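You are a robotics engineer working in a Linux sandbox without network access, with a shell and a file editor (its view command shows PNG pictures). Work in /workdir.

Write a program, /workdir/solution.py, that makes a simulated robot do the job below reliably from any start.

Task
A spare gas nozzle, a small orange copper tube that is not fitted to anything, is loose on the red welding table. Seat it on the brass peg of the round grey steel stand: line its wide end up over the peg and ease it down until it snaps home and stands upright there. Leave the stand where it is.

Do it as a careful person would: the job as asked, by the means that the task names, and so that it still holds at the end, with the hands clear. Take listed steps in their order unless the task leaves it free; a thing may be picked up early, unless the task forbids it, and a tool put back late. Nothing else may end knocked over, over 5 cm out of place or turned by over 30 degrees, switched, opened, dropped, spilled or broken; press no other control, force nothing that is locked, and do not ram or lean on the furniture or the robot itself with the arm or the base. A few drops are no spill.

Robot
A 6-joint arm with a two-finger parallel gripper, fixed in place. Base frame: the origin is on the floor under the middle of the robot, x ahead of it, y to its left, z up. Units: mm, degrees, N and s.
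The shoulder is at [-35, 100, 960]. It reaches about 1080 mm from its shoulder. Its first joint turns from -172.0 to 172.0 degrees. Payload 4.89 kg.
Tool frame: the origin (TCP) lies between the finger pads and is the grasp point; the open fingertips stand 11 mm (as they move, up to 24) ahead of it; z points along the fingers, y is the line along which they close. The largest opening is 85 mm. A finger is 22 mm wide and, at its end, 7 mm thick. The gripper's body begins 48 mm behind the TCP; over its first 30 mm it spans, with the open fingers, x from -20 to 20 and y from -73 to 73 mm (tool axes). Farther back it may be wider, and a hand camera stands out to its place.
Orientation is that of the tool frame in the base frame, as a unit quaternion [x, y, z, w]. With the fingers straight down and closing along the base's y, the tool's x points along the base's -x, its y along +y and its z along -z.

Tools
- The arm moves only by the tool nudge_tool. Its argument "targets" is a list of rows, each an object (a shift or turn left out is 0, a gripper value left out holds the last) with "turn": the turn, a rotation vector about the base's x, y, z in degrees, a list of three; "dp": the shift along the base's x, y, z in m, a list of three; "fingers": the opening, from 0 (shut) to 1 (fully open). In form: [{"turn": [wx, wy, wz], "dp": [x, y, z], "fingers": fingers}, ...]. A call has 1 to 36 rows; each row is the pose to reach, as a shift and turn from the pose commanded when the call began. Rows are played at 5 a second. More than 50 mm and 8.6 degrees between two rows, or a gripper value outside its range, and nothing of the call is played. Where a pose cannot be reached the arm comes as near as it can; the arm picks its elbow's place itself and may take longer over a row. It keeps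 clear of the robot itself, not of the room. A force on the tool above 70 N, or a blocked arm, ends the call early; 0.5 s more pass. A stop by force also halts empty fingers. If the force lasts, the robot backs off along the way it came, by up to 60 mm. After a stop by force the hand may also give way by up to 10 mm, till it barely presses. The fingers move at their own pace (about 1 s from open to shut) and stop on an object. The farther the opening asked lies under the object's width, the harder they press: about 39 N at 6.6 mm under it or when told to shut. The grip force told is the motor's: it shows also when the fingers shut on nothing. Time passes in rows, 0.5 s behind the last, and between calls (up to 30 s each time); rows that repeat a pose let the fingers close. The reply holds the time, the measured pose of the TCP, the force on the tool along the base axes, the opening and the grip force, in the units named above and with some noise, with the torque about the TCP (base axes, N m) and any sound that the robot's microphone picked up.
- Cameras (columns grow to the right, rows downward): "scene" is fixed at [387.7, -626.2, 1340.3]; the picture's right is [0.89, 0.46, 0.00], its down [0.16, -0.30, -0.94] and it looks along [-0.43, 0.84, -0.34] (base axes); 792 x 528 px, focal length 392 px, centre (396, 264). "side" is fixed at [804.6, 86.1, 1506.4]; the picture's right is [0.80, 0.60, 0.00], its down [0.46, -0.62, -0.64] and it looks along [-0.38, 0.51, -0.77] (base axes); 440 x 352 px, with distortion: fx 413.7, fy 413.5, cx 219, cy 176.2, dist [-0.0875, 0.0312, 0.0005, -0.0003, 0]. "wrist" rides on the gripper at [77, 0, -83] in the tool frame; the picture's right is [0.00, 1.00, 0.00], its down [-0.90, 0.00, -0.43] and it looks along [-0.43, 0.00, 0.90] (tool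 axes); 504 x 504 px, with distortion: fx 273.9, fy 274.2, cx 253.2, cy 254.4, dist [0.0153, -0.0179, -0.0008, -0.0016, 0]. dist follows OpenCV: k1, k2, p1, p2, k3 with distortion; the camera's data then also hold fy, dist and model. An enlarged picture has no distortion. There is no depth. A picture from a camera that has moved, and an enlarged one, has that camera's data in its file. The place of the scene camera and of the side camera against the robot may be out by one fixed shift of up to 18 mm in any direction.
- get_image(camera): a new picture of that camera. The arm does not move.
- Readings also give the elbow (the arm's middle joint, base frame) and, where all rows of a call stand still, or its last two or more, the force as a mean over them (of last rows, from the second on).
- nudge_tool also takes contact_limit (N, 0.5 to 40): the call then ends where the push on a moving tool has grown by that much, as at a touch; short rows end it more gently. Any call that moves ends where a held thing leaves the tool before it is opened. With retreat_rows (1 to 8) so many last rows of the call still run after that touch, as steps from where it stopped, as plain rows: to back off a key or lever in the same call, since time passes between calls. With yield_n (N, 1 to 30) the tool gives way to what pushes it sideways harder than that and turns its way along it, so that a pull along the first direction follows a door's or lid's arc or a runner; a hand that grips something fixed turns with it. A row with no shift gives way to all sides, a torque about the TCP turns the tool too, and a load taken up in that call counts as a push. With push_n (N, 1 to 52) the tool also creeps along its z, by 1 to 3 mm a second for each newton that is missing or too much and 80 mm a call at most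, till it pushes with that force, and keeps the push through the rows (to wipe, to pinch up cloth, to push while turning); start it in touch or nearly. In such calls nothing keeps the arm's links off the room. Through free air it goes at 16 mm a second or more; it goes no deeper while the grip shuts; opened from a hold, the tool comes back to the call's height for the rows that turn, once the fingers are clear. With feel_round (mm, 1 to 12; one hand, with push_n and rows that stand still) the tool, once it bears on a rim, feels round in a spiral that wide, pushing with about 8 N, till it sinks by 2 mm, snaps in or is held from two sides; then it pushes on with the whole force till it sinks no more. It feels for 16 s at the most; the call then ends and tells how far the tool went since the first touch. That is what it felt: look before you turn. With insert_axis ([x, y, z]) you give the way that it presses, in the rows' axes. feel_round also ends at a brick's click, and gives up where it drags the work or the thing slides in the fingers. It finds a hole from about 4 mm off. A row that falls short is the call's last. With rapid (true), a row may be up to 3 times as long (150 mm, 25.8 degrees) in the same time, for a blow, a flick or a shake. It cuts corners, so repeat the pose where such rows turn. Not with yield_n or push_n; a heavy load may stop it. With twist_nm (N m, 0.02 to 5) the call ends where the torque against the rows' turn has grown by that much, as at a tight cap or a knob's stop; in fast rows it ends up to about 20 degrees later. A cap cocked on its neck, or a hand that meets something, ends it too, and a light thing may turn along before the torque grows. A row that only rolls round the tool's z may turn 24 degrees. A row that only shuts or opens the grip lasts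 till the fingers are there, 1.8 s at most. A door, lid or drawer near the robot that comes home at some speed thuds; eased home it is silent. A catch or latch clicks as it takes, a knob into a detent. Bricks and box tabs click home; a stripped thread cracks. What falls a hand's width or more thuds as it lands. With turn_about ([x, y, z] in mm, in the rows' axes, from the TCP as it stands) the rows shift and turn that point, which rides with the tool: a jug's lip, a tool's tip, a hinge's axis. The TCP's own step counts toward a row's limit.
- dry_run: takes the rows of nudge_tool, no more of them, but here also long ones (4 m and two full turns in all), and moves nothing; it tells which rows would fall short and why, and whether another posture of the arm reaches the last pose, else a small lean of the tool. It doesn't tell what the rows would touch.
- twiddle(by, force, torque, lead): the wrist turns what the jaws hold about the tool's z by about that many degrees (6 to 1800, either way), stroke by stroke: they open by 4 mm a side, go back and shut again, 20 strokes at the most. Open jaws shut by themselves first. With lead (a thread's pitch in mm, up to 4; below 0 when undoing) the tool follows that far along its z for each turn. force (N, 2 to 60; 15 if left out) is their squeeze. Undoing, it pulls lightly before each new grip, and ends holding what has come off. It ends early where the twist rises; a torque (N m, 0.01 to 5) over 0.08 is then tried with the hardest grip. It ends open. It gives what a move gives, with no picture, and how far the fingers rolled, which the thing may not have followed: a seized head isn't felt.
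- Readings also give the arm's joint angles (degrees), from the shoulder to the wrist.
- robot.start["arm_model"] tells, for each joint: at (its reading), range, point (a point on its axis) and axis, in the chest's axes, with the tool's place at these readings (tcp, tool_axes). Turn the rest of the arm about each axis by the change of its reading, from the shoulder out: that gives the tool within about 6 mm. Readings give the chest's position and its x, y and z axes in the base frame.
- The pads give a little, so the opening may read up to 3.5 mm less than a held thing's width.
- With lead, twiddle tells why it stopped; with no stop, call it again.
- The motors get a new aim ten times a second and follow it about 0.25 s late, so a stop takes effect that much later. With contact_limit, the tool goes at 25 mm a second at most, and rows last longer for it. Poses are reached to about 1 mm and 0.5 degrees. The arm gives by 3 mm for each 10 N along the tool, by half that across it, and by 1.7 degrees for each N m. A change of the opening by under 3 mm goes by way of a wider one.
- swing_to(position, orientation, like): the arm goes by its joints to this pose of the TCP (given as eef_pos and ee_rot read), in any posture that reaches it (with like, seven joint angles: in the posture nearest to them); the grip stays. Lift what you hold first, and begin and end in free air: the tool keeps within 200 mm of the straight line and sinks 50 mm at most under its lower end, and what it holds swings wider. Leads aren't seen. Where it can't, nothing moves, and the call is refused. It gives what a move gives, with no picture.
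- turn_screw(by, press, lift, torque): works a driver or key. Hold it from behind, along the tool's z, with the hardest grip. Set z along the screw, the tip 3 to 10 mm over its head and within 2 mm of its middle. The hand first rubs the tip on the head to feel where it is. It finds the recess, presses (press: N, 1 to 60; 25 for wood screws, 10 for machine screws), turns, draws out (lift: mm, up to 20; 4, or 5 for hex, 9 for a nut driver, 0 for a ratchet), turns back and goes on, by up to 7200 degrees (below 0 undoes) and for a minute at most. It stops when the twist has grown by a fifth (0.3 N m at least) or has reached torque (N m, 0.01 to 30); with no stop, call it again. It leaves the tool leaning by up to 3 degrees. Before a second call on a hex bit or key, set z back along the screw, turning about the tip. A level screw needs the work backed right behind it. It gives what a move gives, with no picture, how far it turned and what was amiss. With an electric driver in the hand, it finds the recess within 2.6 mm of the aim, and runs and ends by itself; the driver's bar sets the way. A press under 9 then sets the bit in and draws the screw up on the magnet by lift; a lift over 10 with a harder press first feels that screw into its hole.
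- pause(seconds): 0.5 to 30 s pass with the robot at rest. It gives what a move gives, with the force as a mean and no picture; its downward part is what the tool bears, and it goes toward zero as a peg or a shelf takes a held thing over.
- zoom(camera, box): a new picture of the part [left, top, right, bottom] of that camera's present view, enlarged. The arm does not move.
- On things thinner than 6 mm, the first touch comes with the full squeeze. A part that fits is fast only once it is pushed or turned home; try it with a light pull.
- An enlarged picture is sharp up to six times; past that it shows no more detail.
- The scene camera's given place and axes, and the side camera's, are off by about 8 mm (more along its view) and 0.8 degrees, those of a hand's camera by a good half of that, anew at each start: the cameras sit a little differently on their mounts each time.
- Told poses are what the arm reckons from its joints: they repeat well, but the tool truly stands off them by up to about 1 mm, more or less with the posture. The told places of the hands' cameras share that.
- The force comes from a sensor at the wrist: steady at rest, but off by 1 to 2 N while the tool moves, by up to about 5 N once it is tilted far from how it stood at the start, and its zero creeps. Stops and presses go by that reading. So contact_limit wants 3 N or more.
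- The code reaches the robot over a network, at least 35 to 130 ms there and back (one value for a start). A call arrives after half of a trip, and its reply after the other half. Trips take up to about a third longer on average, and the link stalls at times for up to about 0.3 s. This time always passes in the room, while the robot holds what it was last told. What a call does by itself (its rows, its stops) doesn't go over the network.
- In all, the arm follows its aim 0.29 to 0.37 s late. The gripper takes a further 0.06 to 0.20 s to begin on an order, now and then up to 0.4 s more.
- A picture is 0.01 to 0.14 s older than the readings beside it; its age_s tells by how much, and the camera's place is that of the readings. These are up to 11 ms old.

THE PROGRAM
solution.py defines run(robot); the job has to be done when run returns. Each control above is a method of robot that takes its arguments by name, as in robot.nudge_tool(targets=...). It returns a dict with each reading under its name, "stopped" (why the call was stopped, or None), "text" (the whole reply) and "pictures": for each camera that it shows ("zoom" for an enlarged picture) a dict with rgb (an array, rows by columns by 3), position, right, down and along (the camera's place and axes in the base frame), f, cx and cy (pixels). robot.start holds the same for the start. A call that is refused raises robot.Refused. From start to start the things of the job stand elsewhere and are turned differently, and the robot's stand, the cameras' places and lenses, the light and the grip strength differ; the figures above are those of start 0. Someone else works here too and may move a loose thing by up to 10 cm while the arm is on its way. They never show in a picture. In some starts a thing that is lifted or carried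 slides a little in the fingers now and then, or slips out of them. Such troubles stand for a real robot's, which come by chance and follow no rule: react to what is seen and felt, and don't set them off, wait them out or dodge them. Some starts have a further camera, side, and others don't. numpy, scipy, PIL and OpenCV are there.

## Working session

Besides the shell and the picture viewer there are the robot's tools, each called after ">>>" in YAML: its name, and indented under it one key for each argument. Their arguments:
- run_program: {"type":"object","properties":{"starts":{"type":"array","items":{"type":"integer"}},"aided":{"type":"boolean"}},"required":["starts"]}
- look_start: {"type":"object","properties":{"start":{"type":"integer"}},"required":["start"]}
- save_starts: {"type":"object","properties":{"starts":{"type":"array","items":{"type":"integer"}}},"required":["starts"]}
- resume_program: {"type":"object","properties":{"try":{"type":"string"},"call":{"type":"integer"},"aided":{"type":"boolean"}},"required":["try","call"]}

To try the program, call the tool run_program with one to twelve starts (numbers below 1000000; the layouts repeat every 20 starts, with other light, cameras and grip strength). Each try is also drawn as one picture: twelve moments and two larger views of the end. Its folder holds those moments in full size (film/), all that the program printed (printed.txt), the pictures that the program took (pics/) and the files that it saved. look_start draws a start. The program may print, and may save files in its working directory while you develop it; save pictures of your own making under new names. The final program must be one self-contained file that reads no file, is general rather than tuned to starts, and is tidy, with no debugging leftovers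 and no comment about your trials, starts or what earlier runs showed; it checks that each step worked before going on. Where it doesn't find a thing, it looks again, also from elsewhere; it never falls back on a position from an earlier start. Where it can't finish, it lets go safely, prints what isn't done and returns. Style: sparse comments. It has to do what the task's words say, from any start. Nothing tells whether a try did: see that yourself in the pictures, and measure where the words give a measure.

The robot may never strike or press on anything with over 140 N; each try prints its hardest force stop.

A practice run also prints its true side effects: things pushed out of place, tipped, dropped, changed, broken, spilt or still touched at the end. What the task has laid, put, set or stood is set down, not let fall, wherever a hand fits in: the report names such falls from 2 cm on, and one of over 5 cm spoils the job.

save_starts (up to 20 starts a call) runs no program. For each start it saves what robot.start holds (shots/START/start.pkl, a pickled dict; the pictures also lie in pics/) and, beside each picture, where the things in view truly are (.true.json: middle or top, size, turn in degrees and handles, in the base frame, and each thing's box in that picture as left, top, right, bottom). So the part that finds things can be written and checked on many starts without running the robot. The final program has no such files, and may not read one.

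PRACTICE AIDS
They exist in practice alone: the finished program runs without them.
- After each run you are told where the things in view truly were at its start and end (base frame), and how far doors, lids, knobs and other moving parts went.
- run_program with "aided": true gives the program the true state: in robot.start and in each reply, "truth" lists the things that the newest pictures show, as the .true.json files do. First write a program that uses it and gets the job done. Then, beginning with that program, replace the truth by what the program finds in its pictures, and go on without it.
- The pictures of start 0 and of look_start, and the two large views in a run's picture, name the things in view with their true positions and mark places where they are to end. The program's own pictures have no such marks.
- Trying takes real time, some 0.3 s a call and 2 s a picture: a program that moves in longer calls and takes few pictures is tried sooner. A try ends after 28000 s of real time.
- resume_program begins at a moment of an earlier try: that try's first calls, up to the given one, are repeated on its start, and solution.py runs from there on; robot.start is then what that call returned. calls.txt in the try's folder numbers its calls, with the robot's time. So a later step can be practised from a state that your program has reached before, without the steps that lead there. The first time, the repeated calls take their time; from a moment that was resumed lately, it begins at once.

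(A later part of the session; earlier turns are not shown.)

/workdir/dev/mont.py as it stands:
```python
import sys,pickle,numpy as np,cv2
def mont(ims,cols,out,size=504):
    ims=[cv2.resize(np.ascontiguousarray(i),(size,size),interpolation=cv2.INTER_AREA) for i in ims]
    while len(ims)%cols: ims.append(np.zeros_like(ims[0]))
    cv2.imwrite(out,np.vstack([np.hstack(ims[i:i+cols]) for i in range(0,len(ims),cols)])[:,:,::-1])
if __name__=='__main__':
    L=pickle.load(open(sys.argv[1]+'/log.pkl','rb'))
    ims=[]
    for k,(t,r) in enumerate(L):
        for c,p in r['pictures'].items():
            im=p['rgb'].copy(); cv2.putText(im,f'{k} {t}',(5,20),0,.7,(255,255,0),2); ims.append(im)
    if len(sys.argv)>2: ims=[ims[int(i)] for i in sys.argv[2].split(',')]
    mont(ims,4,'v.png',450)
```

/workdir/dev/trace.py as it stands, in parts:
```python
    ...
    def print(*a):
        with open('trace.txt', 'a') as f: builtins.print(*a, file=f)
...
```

>>> run_program:
  starts: [62,63,64,65,66,67,68,69,70,71,72,73]

```text
start 62: the program ran to its end; ended at 54 s after 39 calls; force stops 0; side effects: none; picture: runs/011_start62/film.png
truly, at the start (base frame, mm): nozzle stand middle [634.0, 499.0, 777.0], turned -179.0 degrees
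truly, at the end (base frame, mm): nozzle stand middle [634.0, 499.0, 777.0], turned -179.0 degrees; new gas nozzle middle [634.0, 498.0, 808.0], turned -39.0 degrees
The nozzle is seated on the peg.

start 63: the program ran to its end; ended at 85 s after 55 calls; force stops 0; side effects: none; picture: runs/011_start63/film.png
truly, at the start (base frame, mm): nozzle stand middle [716.0, 538.0, 777.0], turned -61.0 degrees
truly, at the end (base frame, mm): nozzle stand middle [716.0, 538.0, 777.0], turned -61.0 degrees; new gas nozzle middle [716.0, 538.0, 808.0], turned -20.0 degrees; welded test plate middle [547.0, 681.0, 774.0], turned -7.0 degrees; thin test plate middle [530.0, 675.0, 769.0], turned -50.0 degrees; thick test plate middle [531.0, 668.0, 762.0], turned -42.0 degrees; steel base plate middle [430.0, 725.0, 754.0], turned -45.0 degrees
truly, parts that move: torch trigger slides from 0 (shut) to 5 (open) mm: -0 at the start, -0 to -0 on the way, -0 at the end
The nozzle is seated on the peg.

start 64: the program ran to its end; ended at 37 s after 31 calls; force stops 0; side effects: nozzle stand/cap is still touched; picture: runs/011_start64/film.png
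truly, at the start (base frame, mm): nozzle stand middle [467.0, 588.0, 777.0], turned 146.0 degrees; new gas nozzle middle [742.0, 530.0, 785.0], turned -45.0 degrees
truly, at the end (base frame, mm): nozzle stand middle [467.0, 588.0, 777.0], turned 146.0 degrees; new gas nozzle middle [740.0, 531.0, 825.0], turned -55.0 degrees
Not done, the nozzle is not seated: lost

start 65: the program ran to its end; ended at 34 s after 26 calls; force stops 0; side effects: none; picture: runs/011_start65/film.png
truly, at the start (base frame, mm): nozzle stand middle [595.0, 672.0, 777.0], turned 5.0 degrees
truly, at the end (base frame, mm): nozzle stand middle [595.0, 672.0, 777.0], turned 5.0 degrees; new gas nozzle middle [748.0, 529.0, 785.0], turned -61.0 degrees
Not done, the nozzle is not seated: lost

start 66: the program ran to its end; ended at 62 s after 41 calls; force stops 0; side effects: none; picture: runs/011_start66/film.png
truly, at the start (base frame, mm): nozzle stand middle [794.0, 673.0, 777.0], turned 153.0 degrees
truly, at the end (base frame, mm): nozzle stand middle [794.0, 673.0, 777.0], turned 153.0 degrees; new gas nozzle middle [794.0, 673.0, 808.0], turned -37.0 degrees; welded test plate middle [546.0, 964.0, 774.0], turned -7.0 degrees
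The nozzle is seated on the peg.

start 67: the program ran to its end; ended at 82 s after 58 calls; force stops 0; side effects: none; picture: runs/011_start67/film.png
truly, at the start (base frame, mm): nozzle stand middle [436.0, 818.0, 777.0], turned -63.0 degrees
truly, at the end (base frame, mm): nozzle stand middle [436.0, 818.0, 777.0], turned -63.0 degrees; new gas nozzle middle [436.0, 818.0, 808.0], turned -22.0 degrees; thin test plate middle [495.0, 1063.0, 769.0], turned -50.0 degrees; thick test plate middle [496.0, 1057.0, 762.0], turned -42.0 degrees; welded test plate middle [511.0, 1070.0, 774.0], turned -7.0 degrees; steel base plate middle [395.0, 1114.0, 754.0], turned -45.0 degrees; tacked steel tee middle [375.0, 1184.0, 786.0], turned -45.0 degrees
The nozzle is seated on the peg.

start 68: the program ran to its end; ended at 53 s after 37 calls; force stops 0; side effects: none; picture: runs/011_start68/film.png
truly, at the start (base frame, mm): nozzle stand middle [697.0, 474.0, 777.0], turned -122.0 degrees
truly, at the end (base frame, mm): nozzle stand middle [697.0, 474.0, 777.0], turned -122.0 degrees; new gas nozzle middle [697.0, 474.0, 808.0], turned -46.0 degrees
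The nozzle is seated on the peg.

start 69: the program ran to its end; ended at 38 s after 28 calls; force stops 0; side effects: none; picture: runs/011_start69/film.png
truly, at the start (base frame, mm): nozzle stand middle [711.0, 682.0, 777.0], turned 139.0 degrees
truly, at the end (base frame, mm): nozzle stand middle [711.0, 682.0, 777.0], turned 139.0 degrees; new gas nozzle middle [733.0, 606.0, 785.0], turned -49.0 degrees; thick test plate middle [531.0, 1022.0, 762.0], turned -42.0 degrees; welded test plate middle [547.0, 1035.0, 774.0], turned -7.0 degrees; thin test plate middle [530.0, 1028.0, 769.0], turned -50.0 degrees
Not done, the nozzle is not seated: lost

start 70: the program ran to its end; ended at 71 s after 53 calls; force stops 0; side effects: none; picture: runs/011_start70/film.png
truly, at the start (base frame, mm): nozzle stand middle [793.0, 433.0, 777.0], turned -10.0 degrees; new gas nozzle middle [742.0, 177.0, 785.0], turned -45.0 degrees
truly, at the end (base frame, mm): nozzle stand middle [793.0, 433.0, 777.0], turned -10.0 degrees; new gas nozzle middle [793.0, 433.0, 808.0], turned -29.0 degrees; welded test plate middle [547.0, 681.0, 774.0], turned -7.0 degrees; thick test plate middle [531.0, 668.0, 762.0], turned -42.0 degrees; thin test plate middle [530.0, 675.0, 769.0], turned -50.0 degrees
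The nozzle is seated on the peg.

start 71: the program ran to its end; ended at 56 s after 39 calls; force stops 0; side effects: none; picture: runs/011_start71/film.png
truly, at the start (base frame, mm): nozzle stand middle [641.0, 583.0, 777.0], turned -144.0 degrees
truly, at the end (base frame, mm): nozzle stand middle [641.0, 583.0, 777.0], turned -144.0 degrees; new gas nozzle middle [641.0, 583.0, 808.0], turned -34.0 degrees
The nozzle is seated on the peg.

start 72: the program ran to its end; ended at 54 s after 37 calls; force stops 0; side effects: none; picture: runs/011_start72/film.png
truly, at the start (base frame, mm): nozzle stand middle [610.0, 691.0, 777.0], turned 146.0 degrees
truly, at the end (base frame, mm): nozzle stand middle [610.0, 691.0, 777.0], turned 146.0 degrees; new gas nozzle middle [610.0, 691.0, 808.0], turned -32.0 degrees; thick test plate middle [531.0, 1022.0, 762.0], turned -42.0 degrees; welded test plate middle [547.0, 1035.0, 774.0], turned -7.0 degrees; thin test plate middle [530.0, 1028.0, 769.0], turned -50.0 degrees
The nozzle is seated on the peg.

start 73: the program ran to its end; ended at 59 s after 41 calls; force stops 0; side effects: none; picture: runs/011_start73/film.png
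truly, at the start (base frame, mm): nozzle stand middle [845.0, 640.0, 777.0], turned 142.0 degrees
truly, at the end (base frame, mm): nozzle stand middle [845.0, 640.0, 777.0], turned 142.0 degrees; new gas nozzle middle [845.0, 640.0, 808.0], turned -42.0 degrees
The nozzle is seated on the peg.
```

```bash
cd /workdir; for s in 010_start54 010_start56 011_start64 011_start65 011_start69; do echo == $s; sed -n '/^grasp/,$p' runs/$s/trace.txt | cut -c1-130; done; for s in 011_start67 011_start70; do echo == $s; cut -c1-130 runs/$s/trace.txt; done; python3 - <<'EOF'
import glob,re,numpy as np
for f in sorted(glob.glob('runs/01[01]_*/trace.txt')):
    t=open(f).read()
    H=[np.array(re.sub(r'[\[\]]',' ',x).split(),float) for x in re.findall(r"(?:sight_held->view|grasp->True).*?'(\[\[.*?\]\])'",t)]
    d=[np.abs(b-a).max() for a,b in zip(H,H[1:])]
    if d and max(d)>2.3: print(f,np.round(d,1), H[0],H[-1])
EOF
```

```text
== 010_start54
grasp->True (20.4, 27.9, '[[ 18.5  -0.1 -17. ] [-33.   -0.3  30.5]]')
  ! 32.2 [742.9 459.8 867.3] 0.0 STOP ['stopped in row 8: the held thing left the tool; the commanded pose is now the measured one
sight_held->None ('[[ 18.5  -0.1 -17. ] [-33.   -0.3  30.5]]', 'mouth', array([742.8, 460. , 822.4]), 'tilt', 0.0)
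line_up->False 
== 010_start56
grasp->True (19.9, 33.5, '[[ 16.4   0.2 -19.1] [-30.    0.6  33.3]]')
sight_held->view ('[[ 16.1  -1.4 -19.5] [-30.9  -1.   32.4]]', 'mouth', array([599.2, 461.8, 823.9]), 'tilt', 0.7)
  ! 36.8 [628.7 549.5 869.4] 0.0 STOP ['stopped in row 7: the held thing left the tool; the commanded pose is now the measured one
sight_held->None ('[[ 16.1  -1.4 -19.5] [-30.9  -1.   32.4]]', 'mouth', array([627. , 548.6, 824.6]), 'tilt', 0.7)
line_up->False 
== 011_start64
grasp->True (20.5, 44.0, '[[ 18.4  -0.2 -16.8] [-32.9   0.4  30.9]]')
sight_held->None ('[[ 18.4  -0.2 -16.8] [-32.9   0.4  30.9]]', 'mouth', array([742.5, 530.1, 824.2]), 'tilt', 0.0)
line_up->False 
== 011_start65
grasp->True (20.4, 42.6, '[[ 17.5  -0.3 -18. ] [-29.4  -0.5  33.9]]')
  ! 34.0 [743.1 527.2 869.2] 0.0 STOP ['stopped in row 8: the held thing left the tool; the commanded pose is now the measured one
sight_held->None ('[[ 17.5  -0.3 -18. ] [-29.4  -0.5  33.9]]', 'mouth', array([743.4, 528.1, 824.3]), 'tilt', 0.0)
line_up->False 
== 011_start69
grasp->True (20.4, 23.9, '[[ 16.5  -0.3 -18.5] [-30.2  -0.7  33.6]]')
sight_held->view ('[[ 16.8  -0.1 -18.7] [-30.2  -0.7  33.1]]', 'mouth', array([742.3, 532. , 824.4]), 'tilt', 0.4)
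  ! 37.9 [711.4 679.3 867.6] 0.0 STOP ['stopped in row 10: the held thing left the tool; the commanded pose is now the measured on
sight_held->None ('[[ 16.8  -0.1 -18.7] [-30.2  -0.7  33.1]]', 'mouth', array([710.6, 679.2, 822.7]), 'tilt', 0.7)
line_up->False 
== 011_start67
spot_stands->[[437.8 821.8 773. ]] 
calibrate->True (array([436. , 819. , 773.4]), array([-2.3, -0.2,  3. ]), np.float64(43.4))
spot_nozzles->[] 
spot_nozzles->[] 
spot_nozzles->[] 
spot_nozzles->[[705.8 567.3 785.4]] 
sight_tip->[706.9 566.3 819.9] 
sight_tip->[707.2 566.  820.2] 
sight_tip->[707.2 566.1 820.2] 
grasp->True (20.5, 24.8, '[[ 16.8   0.1 -18. ] [-31.3   0.   32.9]]')
sight_held->view ('[[ 16.8  -0.2 -18.3] [-31.3  -0.5  32.6]]', 'mouth', array([706.6, 566.4, 824.6]), 'tilt', 0.2)
sight_held->view ('[[ 17.   -0.2 -18. ] [-31.2  -0.4  32.9]]', 'mouth', array([436.5, 819.2, 823.9]), 'tilt', 0.0)
find_peg->[436.1 819.1 804.4] 
sight_held->view ('[[ 17.3  -0.2 -18. ] [-30.8  -0.4  32.8]]', 'mouth', array([435.2, 818.6, 809.8]), 'tilt', 0.1)
find_peg->[436.  818.9 804.4] 
sight_held->view ('[[ 17.2  -0.3 -17.7] [-30.9  -0.5  33.1]]', 'mouth', array([436.1, 819.6, 809.4]), 'tilt', 0.0)
find_peg->[436.2 819.  804.4] 
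sight_held->view ('[[ 17.1  -0.1 -17.8] [-31.   -0.3  33.1]]', 'mouth', array([436.7, 818.2, 810.1]), 'tilt', 0.0)
find_peg->[436.3 819.  804.4] 
line_up->True 
enter->True (np.float64(9.6), [0.9, -1.6, -0.6])
  ! 72.2 [436.7 818.9 818.9] 20.5 STOP ['heard: snap']
press->None (np.float64(30.8), 'snap', [1.3, -0.9, 0.8])
sight_tip->[436.2 819.2 843.4] 
seated->True [ 0.4  0.1 70.2]
== 011_start70
spot_stands->[[786.8 440.5 773. ] [752.8 436.5 773. ]] 
calibrate->True (array([791.8, 434.2, 773.7]), array([ 1.8,  0.4, -5.3]), np.float64(42.2))
spot_nozzles->[] 
spot_nozzles->[[738.  184.8 785.7]] 
sight_tip->[741.1 178.1 820.6] 
sight_tip->[741.1 178.4 820.6] 
sight_tip->[741.3 178.4 820.4] 
grasp->True (19.5, 42.8, '[[ 16.9  -0.1 -18.4] [-30.   -0.4  33.6]]')
sight_held->view ('[[ 17.5  -1.  -18.8] [-29.5  -1.4  33.1]]', 'mouth', array([740.6, 179.5, 825.5]), 'tilt', 0.1)
sight_held->view ('[[ 17.6  -1.2 -18.9] [-29.3  -1.6  33.1]]', 'mouth', array([791.5, 434.8, 824.4]), 'tilt', 0.4)
find_peg->[791.7 434.3 804.7] 
sight_held->view ('[[ 17.6  -1.4 -18.9] [-29.3  -1.8  33.1]]', 'mouth', array([791.2, 434.9, 809.5]), 'tilt', 0.4)
find_peg->[791.6 434.2 804.7] 
sight_held->view ('[[ 17.5  -1.2 -18.5] [-29.4  -1.6  33.4]]', 'mouth', array([792.4, 434.1, 810.1]), 'tilt', 0.4)
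find_peg->[791.8 434.5 804.7] 
sight_held->view ('[[ 17.4  -1.3 -18.4] [-29.5  -1.7  33.6]]', 'mouth', array([792.5, 434.2, 809.7]), 'tilt', 0.4)
find_peg->[791.9 434.5 804.7] 
line_up->True 
enter->True (np.float64(9.6), [2.2, -0.4, -0.3])
  ! 62.1 [792.6 432.8 818.5] 19.5 STOP ['heard: snap']
press->None (np.float64(30.9), 'snap', [2.6, -0.1, 1.6])
sight_tip->[791.7 434.  843.8] 
seated->True [ 0.1 -0.2 70.1]
```

```bash
cd /workdir && cat dev/src.py
```

```text
"""Seat the loose gas nozzle on the brass peg of its stand.

The hand leans outward with its camera on top, which gives the arm its full reach and lets
the camera look down the bore of the held nozzle at the peg. Units: mm, degrees, N.
"""
import cv2
import numpy as np
from scipy.optimize import least_squares
from scipy.spatial.transform import Rotation

TABLE_HEIGHT = 750.0
DISC_RADIUS, DISC_HEIGHT = 39.8, 23.0
PEG_RADIUS, PEG_HEIGHT = 5.9, 31.0
LENGTH, BODY_RADIUS = 70.0, 10.4
TIP_RADII = (8.0, 6.66)
MOUTH_RADIUS = 9.0

GRIP_HEIGHT = 45.0
SKEW = 14.0  # the hand's heading off the radial; keeps the last joint from its stop
REACH = 1060.0
OPEN = 0.65
UP = np.array([0.0, 0.0, 1.0])
FINGERS_DOWN = Rotation.from_quat([0, 1, 0, 0])


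class Trouble(Exception):
    pass


def norm(v):
    return np.linalg.norm(v, axis=-1)


def unit(v):
    return v / norm(v)


def apart(a, b):
    return norm((a - b)[..., :2])


def across(normal):
    first = unit(np.cross([0, 1, 0], normal))
    return np.array([first, np.cross(normal, first)])


def compass(count):
    angles = np.linspace(0, 2 * np.pi, count, endpoint=False)
    return np.stack([np.cos(angles), np.sin(angles)], -1)


def lattice(centre, basis, half, step):
    ticks = np.arange(-half, half + 1) * step
    return centre + ticks[None, :, None] * basis[0] + ticks[:, None, None] * basis[1]


def facing(heading, lean, roll=0.0):
    """The tool leaning from straight down toward a heading, camera on the upper side."""
    return Rotation.from_euler("ZYX", [heading - 180, lean, roll], degrees=True) * FINGERS_DOWN


# Pictures

class View:
    def __init__(self, picture, shift=0.0):
        self.rgb = np.asarray(picture["rgb"], np.float32)
        self.eye = np.asarray(picture["position"], float) + shift
        self.axes = np.array([picture[key] for key in ("right", "down", "along")], float)
        self.focal = np.array([picture["f"], picture.get("fy", picture["f"])])
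        self.centre = np.array([picture["cx"], picture["cy"]])
        self.dist = picture.get("dist", np.zeros(5))
        self.size = np.array(self.rgb.shape[1::-1])

    def project(self, points):
        local = (points - self.eye) @ self.axes.T
        x, y = np.moveaxis(local[..., :2] / np.maximum(local[..., 2:], 1e-3), -1, 0)
        k1, k2, p1, p2, k3 = self.dist
        r2 = np.minimum(x * x + y * y, 3.0)
        gain = 1 + r2 * (k1 + r2 * (k2 + r2 * k3)) + 2 * p1 * y + 2 * p2 * x
        return np.stack([x * gain + p2 * r2, y * gain + p1 * r2], -1) * self.focal + self.centre

    def pixel(self, point):
        return norm(point - self.eye) / self.focal[0]

    def through(self, points, origin, normal=UP):
        """Where the lines of sight to these points meet a plane."""
        rays = points - self.eye
        return self.eye + rays * ((origin - self.eye) @ normal / (rays @ normal))[..., None]

    def sample(self, points, blur=1.0):
        """The colours at a two-dimensional array of points, and which of them are in view."""
        uv = np.clip(self.project(points), -9, 9999).astype(np.float32)
        image = cv2.GaussianBlur(self.rgb, (0, 0), blur)
        rgb = cv2.remap(image, uv[..., 0], uv[..., 1], cv2.INTER_LINEAR, borderMode=cv2.BORDER_REPLICATE)
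        return rgb, ((uv >= 1) & (uv <= self.size - 2)).all(-1)


def is_red(rgb):
    return (rgb[..., 0] > 1.35 * rgb[..., 1]) & (rgb[..., 0] > 1.2 * rgb[..., 2])


def is_copper(rgb):
    red, green, blue = np.moveaxis(rgb, -1, 0)
    return (red > 2.8 * blue + 8) & (red > 1.7 * green) & (green > 0.85 * blue)


def glow(rgb):
    """High on lit copper; low on the table, on steel, in glare and in shade."""
    return rgb @ np.float32([1.0, 2.0, -2.5])


def circle_votes(rgb, seen, radii, signs):
    """For each radius (in cells) and each cell, how much of a circle round it is an edge."""
    def slopes(image):
        return (cv2.Sobel(image, cv2.CV_32F, *order, scale=0.125) for order in ((1, 0), (0, 1)))

    gx, gy = slopes(np.log(rgb + 25))
    glow_x, glow_y = slopes(glow(rgb))
    xx, xy, yy = ((a * b).sum(-1) * seen for a, b in ((gx, gx), (gx, gy), (gy, gy)))
    rows, columns = seen.shape
    pad = int(max(radii)) + 2
    votes = np.zeros((len(radii), rows, columns), np.float32)
    rays = compass(48)
    for c, s in rays:
        radial = np.maximum(c * c * xx + 2 * c * s * xy + s * s * yy, 0)
        edge = np.maximum(np.sqrt(radial) - 2 * np.sqrt(np.maximum(xx + yy - radial, 0)), 0)
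        edge /= edge + 0.04
        edges = {sign: np.pad(edge * (sign * (c * glow_x + s * glow_y) >= 0), pad) for sign in set(signs)}
        for vote, radius, sign in zip(votes, radii, signs):
            i, j = pad + round(radius * s), pad + round(radius * c)
            vote += edges[sign][i:i + rows, j:j + columns]
    return votes / len(rays)


def find_circle(view, guess, radii, reach, depth=0.0, normal=UP, signs=(0,), visible=None, share=0.6):
    """The centre of concentric circles of known radii, or None if less than `share` of them shows.

    It is sought within `reach` of the guess in their plane and within `depth` along the line of sight.
    `signs` tells for each whether the glow rises (1) or falls (-1) outward, or may do either (0).
    """
    def sample(points, blur):
        rgb, seen = view.sample(points, blur)
        return rgb, (seen & visible(points) if visible else seen)

    basis = across(normal)
    pixel = view.pixel(guess)
    step = max(pixel, max(radii) / 45, reach / 120)
    spread = depth / norm(guess - view.eye)
    scales = 1 + np.linspace(-spread, spread, 2 * int(np.ceil(1.5 * spread * max(radii) / step)) + 1)
    half = int((reach + max(radii) * scales[-1]) / step) + 4
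    grid = lattice(guess, basis, half, step)
    votes = circle_votes(*sample(grid, max(1.0, 0.9 * step / pixel)),
                         np.outer(scales, radii).ravel() / step, np.tile(signs, len(scales)))
    votes = votes.reshape(len(scales), len(radii), *grid.shape[:2]).prod(1) * (norm(grid - guess) <= reach)
    k, i, j = np.unravel_index(votes.argmax(), votes.shape)
    fit = np.array([(j - half) * step, (i - half) * step, scales[k]])

    rays, sizes, signs = np.tile(compass(96), (len(radii), 1)), np.repeat(radii, 96), np.repeat(signs, 96)
    tolerance = 0.5 * pixel + 0.006 * max(radii)
    for width in (3 * step, 2 * step):
        ticks = np.linspace(-width, width, 41)
        flat = fit[:2] + rays[:, None] * (sizes[:, None] * fit[2] + ticks)[..., None]
        rgb, seen = sample(guess + flat @ basis, 1.0)
        slope = norm(np.gradient(rgb / (rgb.mean(1, keepdims=True) + 25), ticks / pixel, axis=1))
        slope *= signs[:, None] * np.gradient(glow(rgb), axis=1) >= 0
        peak = slope.argmax(1)
        good = seen.all(1) & (peak > 1) & (peak < len(ticks) - 2) & (slope.max(1) > 0.02)
        if good.mean() < share:
            return None
        edges = flat[np.arange(len(peak)), peak][good]

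        def miss(x):
            return np.append(norm(edges - x[:2]) - sizes[good] * x[2], 0 if depth else 1e3 * (x[2] - 1))

        fit = least_squares(miss, fit, loss="cauchy", f_scale=tolerance).x
    if np.sum(np.abs(miss(fit)) < 2 * tolerance) < share * len(sizes):
        return None
    return view.eye + (guess + fit[:2] @ basis - view.eye) / fit[2]


def table_patch(view, height, step):
    """A top view of what the camera sees of a level plane: points, colours and validity."""
    centre = view.through(view.eye + view.axes[2], height * UP)
    grid = lattice(centre, across(UP), int(1.3 * norm(centre - view.eye) / step), step)
    return (grid, *view.sample(grid, 0.8))


def spot_stands(view, table):
    """Grey discs of the stand's size, the likeliest first."""
    step = 2.0
    grid, rgb, seen = table_patch(view, table + DISC_HEIGHT, step)
    votes = circle_votes(rgb, seen, np.array([0.97, 1.0, 1.03]) * DISC_RADIUS / step, (0, 0, 0)).max(0)
    votes *= cv2.blur(is_red(rgb).astype(np.float32), (25, 25)) < 0.35
    peaks = (votes == cv2.dilate(votes, np.ones((25, 25)))) & (votes > 0.4)
    return grid[peaks][np.argsort(-votes[peaks])][:3]


def spot_nozzles(view, table):
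    """The middles of copper patches of about the nozzle's size, the likeliest first."""
    step = 1.5
    grid, rgb, seen = table_patch(view, table + LENGTH / 2, step)
    mask = cv2.morphologyEx((is_copper(rgb) & seen).astype(np.uint8), cv2.MORPH_CLOSE, np.ones((5, 5)))
    mask = cv2.morphologyEx(mask, cv2.MORPH_OPEN, np.ones((3, 3)))
    count, labels, stats, _ = cv2.connectedComponentsWithStats(mask)
    areas = stats[:, cv2.CC_STAT_AREA] * step ** 2
    order = sorted((k for k in range(1, count) if 80 < areas[k] < 3000), key=lambda k: abs(np.log(areas[k] / 1100)))
    return [grid[labels == k].mean(0) for k in order[:4]]


def find_stand(view, guess, reach):
    """The middle of the disc's top, if the peg stands on it."""
    disc = find_circle(view, guess, [DISC_RADIUS], reach, depth=25, share=0.55)
    if disc is None or find_circle(view, disc + PEG_HEIGHT * UP, [PEG_RADIUS], 3, share=0.4) is None:
        return None
    return disc


def find_tip(view, guess, reach, depth, axis=UP):
    """The middle of the copper rim at the nozzle's narrow end."""
    return find_circle(view, guess, TIP_RADII, reach, depth, axis, signs=(-1, 1))


def find_mouth(view, tip, axis):
    """The middle of the wide end, as seen through the bore."""
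    def in_bore(points):
        return norm(view.through(points, tip, axis) - tip) < TIP_RADII[1] - 0.3

    guess = tip - LENGTH * axis
    mouth = find_circle(view, guess, [MOUTH_RADIUS], 14, normal=axis, visible=in_bore, share=0.28)
    return None if mouth is None else tip + LENGTH * unit(mouth - tip)


def find_peg(view, tip, mouth, guess):
    """The middle of the peg's top, as seen through the bore."""
    axis = unit(tip - mouth)

    def in_bore(points):
        return ((norm(view.through(points, tip, axis) - tip) < TIP_RADII[1] - 0.3)
                & (norm(view.through(points, mouth, axis) - mouth) < MOUTH_RADIUS - 0.3))

    return find_circle(view, guess, [PEG_RADIUS], 6, visible=in_bore, share=0.4)


# The arm

class Arm:
    def __init__(self, robot):
        self.robot = robot
        self.state = robot.start
        self.heard = ""
        self.hub = (np.add(robot.start["chest position"], robot.start["arm_model"]["point"][0])) * [1, 1, 0]
        camera = View(robot.start["pictures"]["wrist"])
        self.camera = robot.start["pictures"]["wrist"]
        self.mount = self.rot.inv().apply(camera.eye - self.pos)
        self.mount_axes = self.rot.inv().apply(camera.axes)
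        self.mount_error = np.zeros(3)

    @property
    def pos(self):
        return np.array(self.state["eef_pos"], float)

    @property
    def rot(self):
        return Rotation.from_quat(self.state["ee_rot"])

    @property
    def holding(self):
        return self.state["grip_force"] > 5 and 14 < self.state["gripper_width"] < 26

    def polar(self, point):
        x, y, z = point - self.hub
        return np.array([np.hypot(x, y), np.degrees(np.arctan2(y, x)), z])

    def place(self, radius, bearing, height):
        return self.hub + [radius * np.cos(np.radians(bearing)), radius * np.sin(np.radians(bearing)), height]

    def angles(self, pos, rot):
        """Heading, lean and roll, with the heading's seam at the last joint's stop."""
        heading, lean, roll = (rot * FINGERS_DOWN.inv()).as_euler("ZYX", degrees=True)
        seam = self.polar(pos)[1] - 12
        return np.array([seam + (heading + 180 - seam) % 360, lean, roll])

    def play(self, rows, **options):
        self.state = self.robot.nudge_tool(targets=rows, **options)
        self.heard += str(self.state.get("heard", ""))
        return not self.state["stopped"]

    def move(self, pos, rot=None, step=35.0, **options):
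        """Go to a pose, along an arc round the robot; False if the arm was stopped on the way."""
        rot = self.rot if rot is None else rot
        first = np.append(self.polar(self.pos), self.angles(self.pos, self.rot))
        change = np.append(self.polar(pos), self.angles(pos, rot)) - first
        way = norm(np.array([change[0], np.radians(change[1]) * max(first[0], first[0] + change[0]), change[2]]))
        count = int(max(way / step, norm(change[3:]) / 6.5)) + 1
        poses = [first + change * t for t in np.append(np.arange(1, count + 1) / count, 1)]
        for begin in range(0, len(poses), 36):
            rows = [{"dp": ((self.place(*pose[:3]) - self.pos) / 1000).tolist(),
                     "turn": (facing(*pose[3:]) * self.rot.inv()).as_rotvec(degrees=True).tolist()}
                    for pose in poses[begin:begin + 36]]
            if not self.play(rows, **options):
                return False
        return True

    def reach(self, pos, rot=None, within=3.0, **options):
        """Move, and correct until the pose is reached."""
        rot = self.rot if rot is None else rot
        for _ in range(3):
            if not self.move(pos, rot, **options):
                return False
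            if norm(self.pos - pos) < within:
                break
        return norm(self.pos - pos) < max(within, 3.0)

    def rise(self, height):
        if self.pos[2] < height:
            self.move(np.append(self.pos[:2], height), step=15)

    def fingers(self, opening):
        self.play([{"fingers": opening}] * 3)

    def look(self):
        picture = self.robot.get_image(camera="wrist")["pictures"]["wrist"]
        return View(picture, self.rot.apply(self.mount_error))

    def zoom(self, point, radius):
        """An enlarged wrist picture of the surroundings of a point."""
        right, down, along = self.rot.apply(self.mount_axes)
        eye = self.pos + self.rot.apply(self.mount + self.mount_error)
        whole = View(dict(self.camera, position=eye, right=right, down=down, along=along))
        half = int(np.clip(1.25 * radius / whole.pixel(point), 42, whole.size.min() // 2))
        u, v = (int(c) for c in np.clip(whole.project(point), half, whole.size - half))
        reply = self.robot.zoom(camera="wrist", box=[u - half, v - half, u + half, v + half])
        return View(reply["pictures"]["zoom"], self.rot.apply(self.mount_error))


# The job

class Job:
    def __init__(self, robot):
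        self.robot = robot
        self.arm = Arm(robot)
        self.table = TABLE_HEIGHT
        self.lean = 43.0
        self.stand = None
        self.nozzle = None

    @property
    def peg(self):
        return self.stand + PEG_HEIGHT * UP

    def attitude(self, point, skew=SKEW, lean=None):
        return facing(self.arm.polar(point)[1] + skew, self.lean if lean is None else lean)

    def hover(self, point, height):
        self.arm.rise(min(height, self.table + 130))
        return self.arm.reach(np.append(point[:2], height), self.attitude(point))

    def table_bearings(self):
        """Bearings that cover the red table's reachable part, as the fixed cameras show it."""
        bearings = np.arange(-150, 151, 5)
        ground = np.array([[self.arm.place(r, b, self.table) for r in range(450, int(REACH), 20)] for b in bearings])
        red = np.zeros(ground.shape[:2], bool)
        for picture in self.robot.start["pictures"].values():
            rgb, seen = View(picture).sample(ground)
            red |= is_red(rgb) & seen
        area = red.sum(1)
        if area.max() < 5:
            return self.arm.polar(self.arm.pos)[1] + np.array([0, -35, 35])
        low, high = bearings[area >= 0.25 * area.max()][[0, -1]]
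        cover = np.linspace(low, high, 2 * int(np.ceil((high - low + 1) / 35)) + 1)[1::2]
        return sorted(cover, key=lambda b: abs(b - self.arm.polar(self.arm.pos)[1]))

    def viewpoints(self, near):
        if near is not None:
            radius, bearing, _ = self.arm.polar(near)
            yield self.arm.place(max(radius - 170, 480), bearing, self.table + 160)
            yield self.arm.place(max(radius - 250, 480), bearing + 6, self.table + 250)
        for radius, height, offset in ((550, 250, 0), (700, 250, 15), (480, 320, -15)):
            for bearing in self.table_bearings():
                yield self.arm.place(radius, bearing + offset, self.table + height)

    def search(self, name, spot, confirm, near=None):
        for point in self.viewpoints(near):
            self.hover(point, point[2])
            for guess in spot(self.arm.look(), self.table):
                if self.arm.polar(guess)[0] < REACH + 30:
                    found = confirm(guess)
                    if found is not None:
                        return found
        raise Trouble(f"the {name} was not found within reach")

    def locate_stand(self):
        def confirm(guess):
            return find_stand(self.arm.zoom(guess, DISC_RADIUS + 25), guess, 10)

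        self.stand = self.search("stand", spot_stands, confirm, self.stand)

    def calibrate(self):
        """Sight the stand from three sides; that gives its place and the camera's true mount."""
        arm = self.arm
        equations, sightings = [np.hstack([np.zeros((3, 3)), 0.02 * np.eye(3)])], [np.zeros(3)]
        for skew, lean in ((6, 43), (38, 43), (SKEW, 60)):
            rot = self.attitude(self.stand, skew, lean)
            arm.move(self.stand + rot.apply(85 * unit(arm.mount)), rot)
            disc = find_stand(arm.zoom(self.stand, DISC_RADIUS + 15), self.stand, 25)
            if disc is None:
                return False
            equations.append(np.hstack([np.eye(3), -arm.rot.as_matrix()]))
            sightings.append(disc)
        equations, sightings = np.vstack(equations), np.concatenate(sightings)
        fit = np.linalg.lstsq(equations, sightings, rcond=None)[0]
        if np.abs(equations @ fit - sightings).max() > 1.2 or norm(fit[3:]) > 20:
            return False
        self.stand, arm.mount_error = fit[:3], fit[3:]
        self.table = self.stand[2] - DISC_HEIGHT
        x, _, z = arm.mount + arm.mount_error
        self.lean = np.clip(np.degrees(np.arctan2(x, -z)), 39, 49)
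        return True

    def sight_tip(self, guess, reach, depth=12):
        return find_tip(self.arm.zoom(guess, TIP_RADII[0] + reach), guess, reach, depth)

    def locate_nozzle(self):
        def confirm(guess):
            guess = np.append(guess[:2], self.table + LENGTH + 15)
            return self.sight_tip(guess, 30, 30) if self.hover(guess, self.table + 160) else None

        near = self.stand if self.nozzle is None else self.nozzle
        self.nozzle = self.search("nozzle", spot_nozzles, confirm, near)

    def grasp(self):
        """Come down round the upright nozzle, checking on the way that it is still there."""
        arm = self.arm
        arm.fingers(OPEN)
        rot = self.attitude(self.nozzle)
        for height, options in ((32, {}), (GRIP_HEIGHT - LENGTH, {"step": 8, "contact_limit": 6})):
            if not arm.reach(self.nozzle + height * UP, rot, **options):
                return False
            tip = self.sight_tip(self.nozzle, 12)
            if tip is None:
                return False
            self.nozzle = tip
        arm.reach(self.nozzle + (GRIP_HEIGHT - LENGTH) * UP, rot, within=0.7, step=3)
        arm.fingers(0.34)
        arm.fingers(0.0)
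        self.home = self.nozzle - LENGTH * UP
        self.held = arm.rot.inv().apply([self.nozzle - arm.pos, self.nozzle - LENGTH * UP - arm.pos])
        return arm.holding

    def ends(self):
        return self.arm.pos + self.arm.rot.apply(self.held)

    def sight_held(self):
        """Measure how the nozzle sits in the fingers; gives the picture, or None."""
        arm = self.arm
        tip, mouth = self.ends()
        view = arm.zoom(tip, 14)
        for reach in (10, 2):
            tip = find_tip(view, tip, reach, 2 * reach, unit(tip - mouth)) if arm.holding else None
            mouth = None if tip is None else find_mouth(view, tip, unit(tip - mouth))
            if mouth is None:
                return None
        self.held = arm.rot.inv().apply([tip - arm.pos, mouth - arm.pos])
        return view

    def bring(self, target, rot=None, **options):
        """Put the held nozzle's mouth at a point, with its axis upright."""
        rot = self.arm.rot if rot is None else rot
        axis = rot.apply(unit(self.held[0] - self.held[1]))
        tilt = np.cross(axis, UP)
        if norm(tilt) > np.radians(1.5):
            rot = Rotation.from_rotvec(unit(tilt) * np.arccos(axis[2])) * rot
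        return self.arm.reach(target - rot.apply(self.held[1]), rot, **options)

    def line_up(self):
        """Carry the nozzle to just over the peg and centre it there by sight."""
        arm = self.arm
        for _ in range(3):
            self.nozzle = self.ends()[0]
            self.bring(np.append(self.ends()[1][:2], self.peg[2] + 20), step=12)
            if self.sight_held() is None:
                return False
            self.bring(self.peg + 20 * UP, self.attitude(self.stand), step=20)
            for gap in (5, 5, 5, 5):
                self.nozzle = self.ends()[0]
                view = self.sight_held()
                if view is None:
                    return False
                tip, mouth = self.ends()
                peg = find_peg(view, tip, mouth, self.peg)
                if peg is None:
                    break
                self.stand = peg - PEG_HEIGHT * UP
                if apart(mouth, peg) < 0.5 and mouth[2] - peg[2] < gap + 3:
                    return True
                self.bring(peg + gap * UP, within=0.4, step=6)
            else:
                return True
            self.locate_stand()
        return False

    def sunk(self):
        return self.peg[2] - self.ends()[1][2]

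    def lower(self, distance, limit):
        count = int(np.ceil(distance / 2))
        rows = [{"dp": [0, 0, -distance * (k + 1) / count / 1000]} for k in range(count)]
        return self.arm.play(rows, contact_limit=limit)

    def enter(self):
        self.lower(10 - self.sunk(), 4)
        return self.arm.holding and self.sunk() > 6

    def press(self):
        self.arm.heard = ""
        for limit in (12, 20, 30):
            self.lower(max(PEG_HEIGHT - self.sunk(), 0) + limit, limit)
            if self.arm.heard or not self.arm.holding:
                break

    def release(self):
        arm = self.arm
        arm.fingers(OPEN)
        arm.move(arm.pos + 60 * UP, step=10)

    def seated(self):
        self.hover(self.stand, self.stand[2] + LENGTH + 50)
        view = self.arm.zoom(self.stand, DISC_RADIUS + 15)
        disc = find_circle(view, self.stand, [DISC_RADIUS], 15, depth=8)
        tip = self.sight_tip(self.stand + LENGTH * UP, 15, 20)
        if disc is None or tip is None:
            return False
        self.stand, self.nozzle = disc, tip
        return apart(tip, disc) < 2 and abs(tip[2] - disc[2] - LENGTH) < 2

    def do(self):
        arm = self.arm
        for _ in range(4):
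            self.locate_stand()
            if self.calibrate():
                break
        else:
            raise Trouble("the stand could not be measured")
        for _ in range(6):
            self.locate_nozzle()
            if not self.grasp():
                self.release()
                continue
            if self.sunk() > 3 and apart(self.nozzle, self.peg) < 4 or self.line_up() and self.enter():
                self.press()
                self.release()
                if self.seated():
                    return
            else:
                arm.look()
                raise Trouble("lost")
        raise Trouble("too many failed attempts")


def run(robot):
    job = Job(robot)
    try:
        job.do()
        job.arm.rise(job.table + 250)
        print("The nozzle is seated on the peg.")
    except (Trouble, robot.Refused) as trouble:
        print(f"Not done, the nozzle is not seated: {trouble}")
```

```bash
cd /workdir && cat dev/trace.py dev/build.sh dev/pics.py dev/x_lying.py dev/kin.py && ls runs | head -100
```

```text
def _trace():
    import functools
    np.set_printoptions(precision=1, suppress=True, linewidth=200)
    G = globals()
    import builtins
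    def print(*a):
        with open('trace.txt', 'a') as f: builtins.print(*a, file=f)
    def show(v):
        if isinstance(v, View): return 'view'
        if isinstance(v, (list, tuple)): return '[' + ' '.join(show(x) for x in v) + ']'
        if isinstance(v, Rotation): return 'R'
        return str(v).replace('\n', '')
    def wrap(owner, name, extra=None):
        f = G[name] if owner is None else getattr(owner, name)
        @functools.wraps(f)
        def g(*a, **k):
            r = f(*a, **k)
            print(f'{name}->{show(r)}', extra(*a, **k) if extra else '')
            return r
        if owner is None: G[name] = g
        else: setattr(owner, name, g)
    for n in ('spot_stands', 'spot_nozzles', 'find_peg', 'find_lying'):
        if n in G: wrap(None, n)
    X = dict(calibrate=lambda s: (s.stand, s.arm.mount_error, round(s.lean, 1)),
             sight_held=lambda s: (show(s.held), 'mouth', s.ends()[1], 'tilt', round(float(np.degrees(np.arccos(unit(s.ends()[0] - s.ends()[1])[2]))), 1)),
             grasp=lambda s: (s.arm.state['gripper_width'], s.arm.state['grip_force'], show(getattr(s, 'held', None))),
             enter=lambda s: (round(s.sunk(), 1), s.arm.state['wrist_force']), press=lambda s: (round(s.sunk(), 1), s.arm.heard, s.arm.state['wrist_force']),
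             seated=lambda s: (s.nozzle - s.stand))
    for n in ('calibrate', 'sight_tip', 'grasp', 'sight_held', 'line_up', 'enter', 'press', 'seated', 'set_down', 'stand_up', 'free_spots', 'grasp_lying'):
        if hasattr(Job, n): wrap(Job, n, X.get(n))
    play = Arm.play
    def p(self, rows, **k):
        r = play(self, rows, **k)
        odd = [l for l in self.state['text'].split('\n') if l.split(':')[0] not in ('clock', 'eef_pos', 'ee_rot', 'wrist_force', 'mean force', 'wrist_torque', 'gripper_width', 'grip_force', 'joint angles', 'elbow', 'chest position', 'chest axes', "joints allow a turn about the tool's z of")]
        if odd or not r: print('  !', self.state['clock'], self.pos, self.state['gripper_width'], 'STOP' if not r else '', [o[:110] for o in odd if 'force on the tool changed' not in o])
        return r
    Arm.play = p
_trace()
cd /workdir; cat dev/src.py dev/trace.py $1 > solution.py; python3 -c "import solution"
import sys,glob,json,cv2,numpy as np,os
sys.path.insert(0,'/workdir/dev')
from mont import mont
def load(f):
    d=json.load(open(f[:-4]+'.json')); d['rgb']=cv2.imread(f)[:,:,::-1].copy(); return d
def files(run,kind='zoom'): return sorted(glob.glob(f'/workdir/runs/{run}/pics/*_{kind}.png'))
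if __name__=='__main__':
    ims=[]
    for a in sys.argv[3:]:
        run,kind,idx=a.split(':'); F=files(run,kind)
        for i in (range(len(F)) if idx=='all' else map(int,idx.split(','))):
            im=load(F[i])['rgb']; cv2.putText(im,f'{run[-4:]} {i}',(5,30),0,1,(255,255,0),2); ims.append(im)
    mont(ims,int(sys.argv[1]),'/workdir/v.png',int(sys.argv[2]))
def run(robot):
    import pickle
    st = pickle.load(open('/workdir/shots/4/start.pkl', 'rb')) if False else None
    print(list(robot.start), list(robot.start['pictures']))
    s = dict(robot.start)
    r = robot.nudge_tool(targets=[dict(fingers=1.0)] * 2)
    s.update(r); s['pictures'] = robot.get_image(camera='wrist')['pictures']
    robot.start = s
    job = Job(robot); arm = job.arm; arm.mount_error = np.array([3.3, -0.9, -3.4])
    N = np.array([537., 552, 760])
    for p in list(job.viewpoints(N))[:2]:
        job.hover(p, p[2]); arm.look(); arm.zoom(N, 65)
    job.hover(N, 900); arm.zoom(N, 60)
    job.hover(N, 840); arm.zoom(N, 50)
    r = robot.dry_run(targets=[dict(dp=[0.1, 0, 0])]); print(r)
    r = robot.dry_run(targets=[dict(dp=[0.1, 0, 0]), dict(dp=[0.6, 0, 0])]); print(r)
import numpy as np, pickle
from scipy.spatial.transform import Rotation as Rot
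from scipy.optimize import least_squares
d=pickle.load(open('/workdir/shots/0/start.pkl','rb')); M=d['arm_model']; C=np.array(d['chest position'])
def fk(q):
    R=Rot.identity(); t=np.zeros(3); pts=[]
    for i in range(7):
        a=np.array(M['axis'][i]); p=np.array(M['point'][i])
        pts.append(R.apply(p)+t+C)
        r=Rot.from_rotvec(a*np.radians(q[i]-M['at'][i]))
        t=R.apply(p-r.apply(p))+t; R=R*r
    return R.apply(M['tcp'])+t+C, R*Rot.from_matrix(np.array(M['tool_axes']).T), np.array(pts)
def ik(p,R,q0):
    def f(q):
        a,b,_=fk(q); return np.r_[a-p,(b*R.inv()).as_rotvec()*300,(q[2])]
    s=least_squares(f,q0); return s.x,np.abs(s.fun).max()
def pose(az,tilt):
    return Rot.from_euler('z',az+180,degrees=True)*Rot.from_euler('y',tilt,degrees=True)*Rot.from_quat([0,1,0,0])
if __name__=='__main__':
    np.set_printoptions(precision=1,suppress=True,linewidth=150)
    print(pose(0,43).as_matrix())
    for P in ([845,640,850],[845,640,810],[845,640,950],[900,640,850],[512,509,810],[742,177,800],[436,818,850]):
        az=np.degrees(np.arctan2(P[1],P[0]-60))
        for off in (-35,-25,0,10,15,25):
            q,e=ik(np.array(P),pose(az+off,43),[az-8,40,0,60,140,90,180]); print(P,off,q,round(e,2))
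002_start13
003_start13
004_start13
005_start0
005_start1
005_start2
005_start3
005_start4
005_start5
005_start6
005_start7
005_start8
005_start9
006_start10
006_start11
006_start12
006_start13
006_start14
006_start15
006_start16
006_start17
006_start18
006_start19
007_start20
007_start23
007_start26
007_start33
008_start40
008_start41
008_start42
008_start43
008_start44
008_start45
008_start46
008_start47
008_start48
008_start49
009_start44
010_start50
010_start51
010_start52
010_start53
010_start54
010_start55
010_start56
010_start57
010_start58
010_start59
010_start60
010_start61
011_start62
011_start63
011_start64
011_start65
011_start66
011_start67
011_start68
011_start69
011_start70
011_start71
011_start72
011_start73
```

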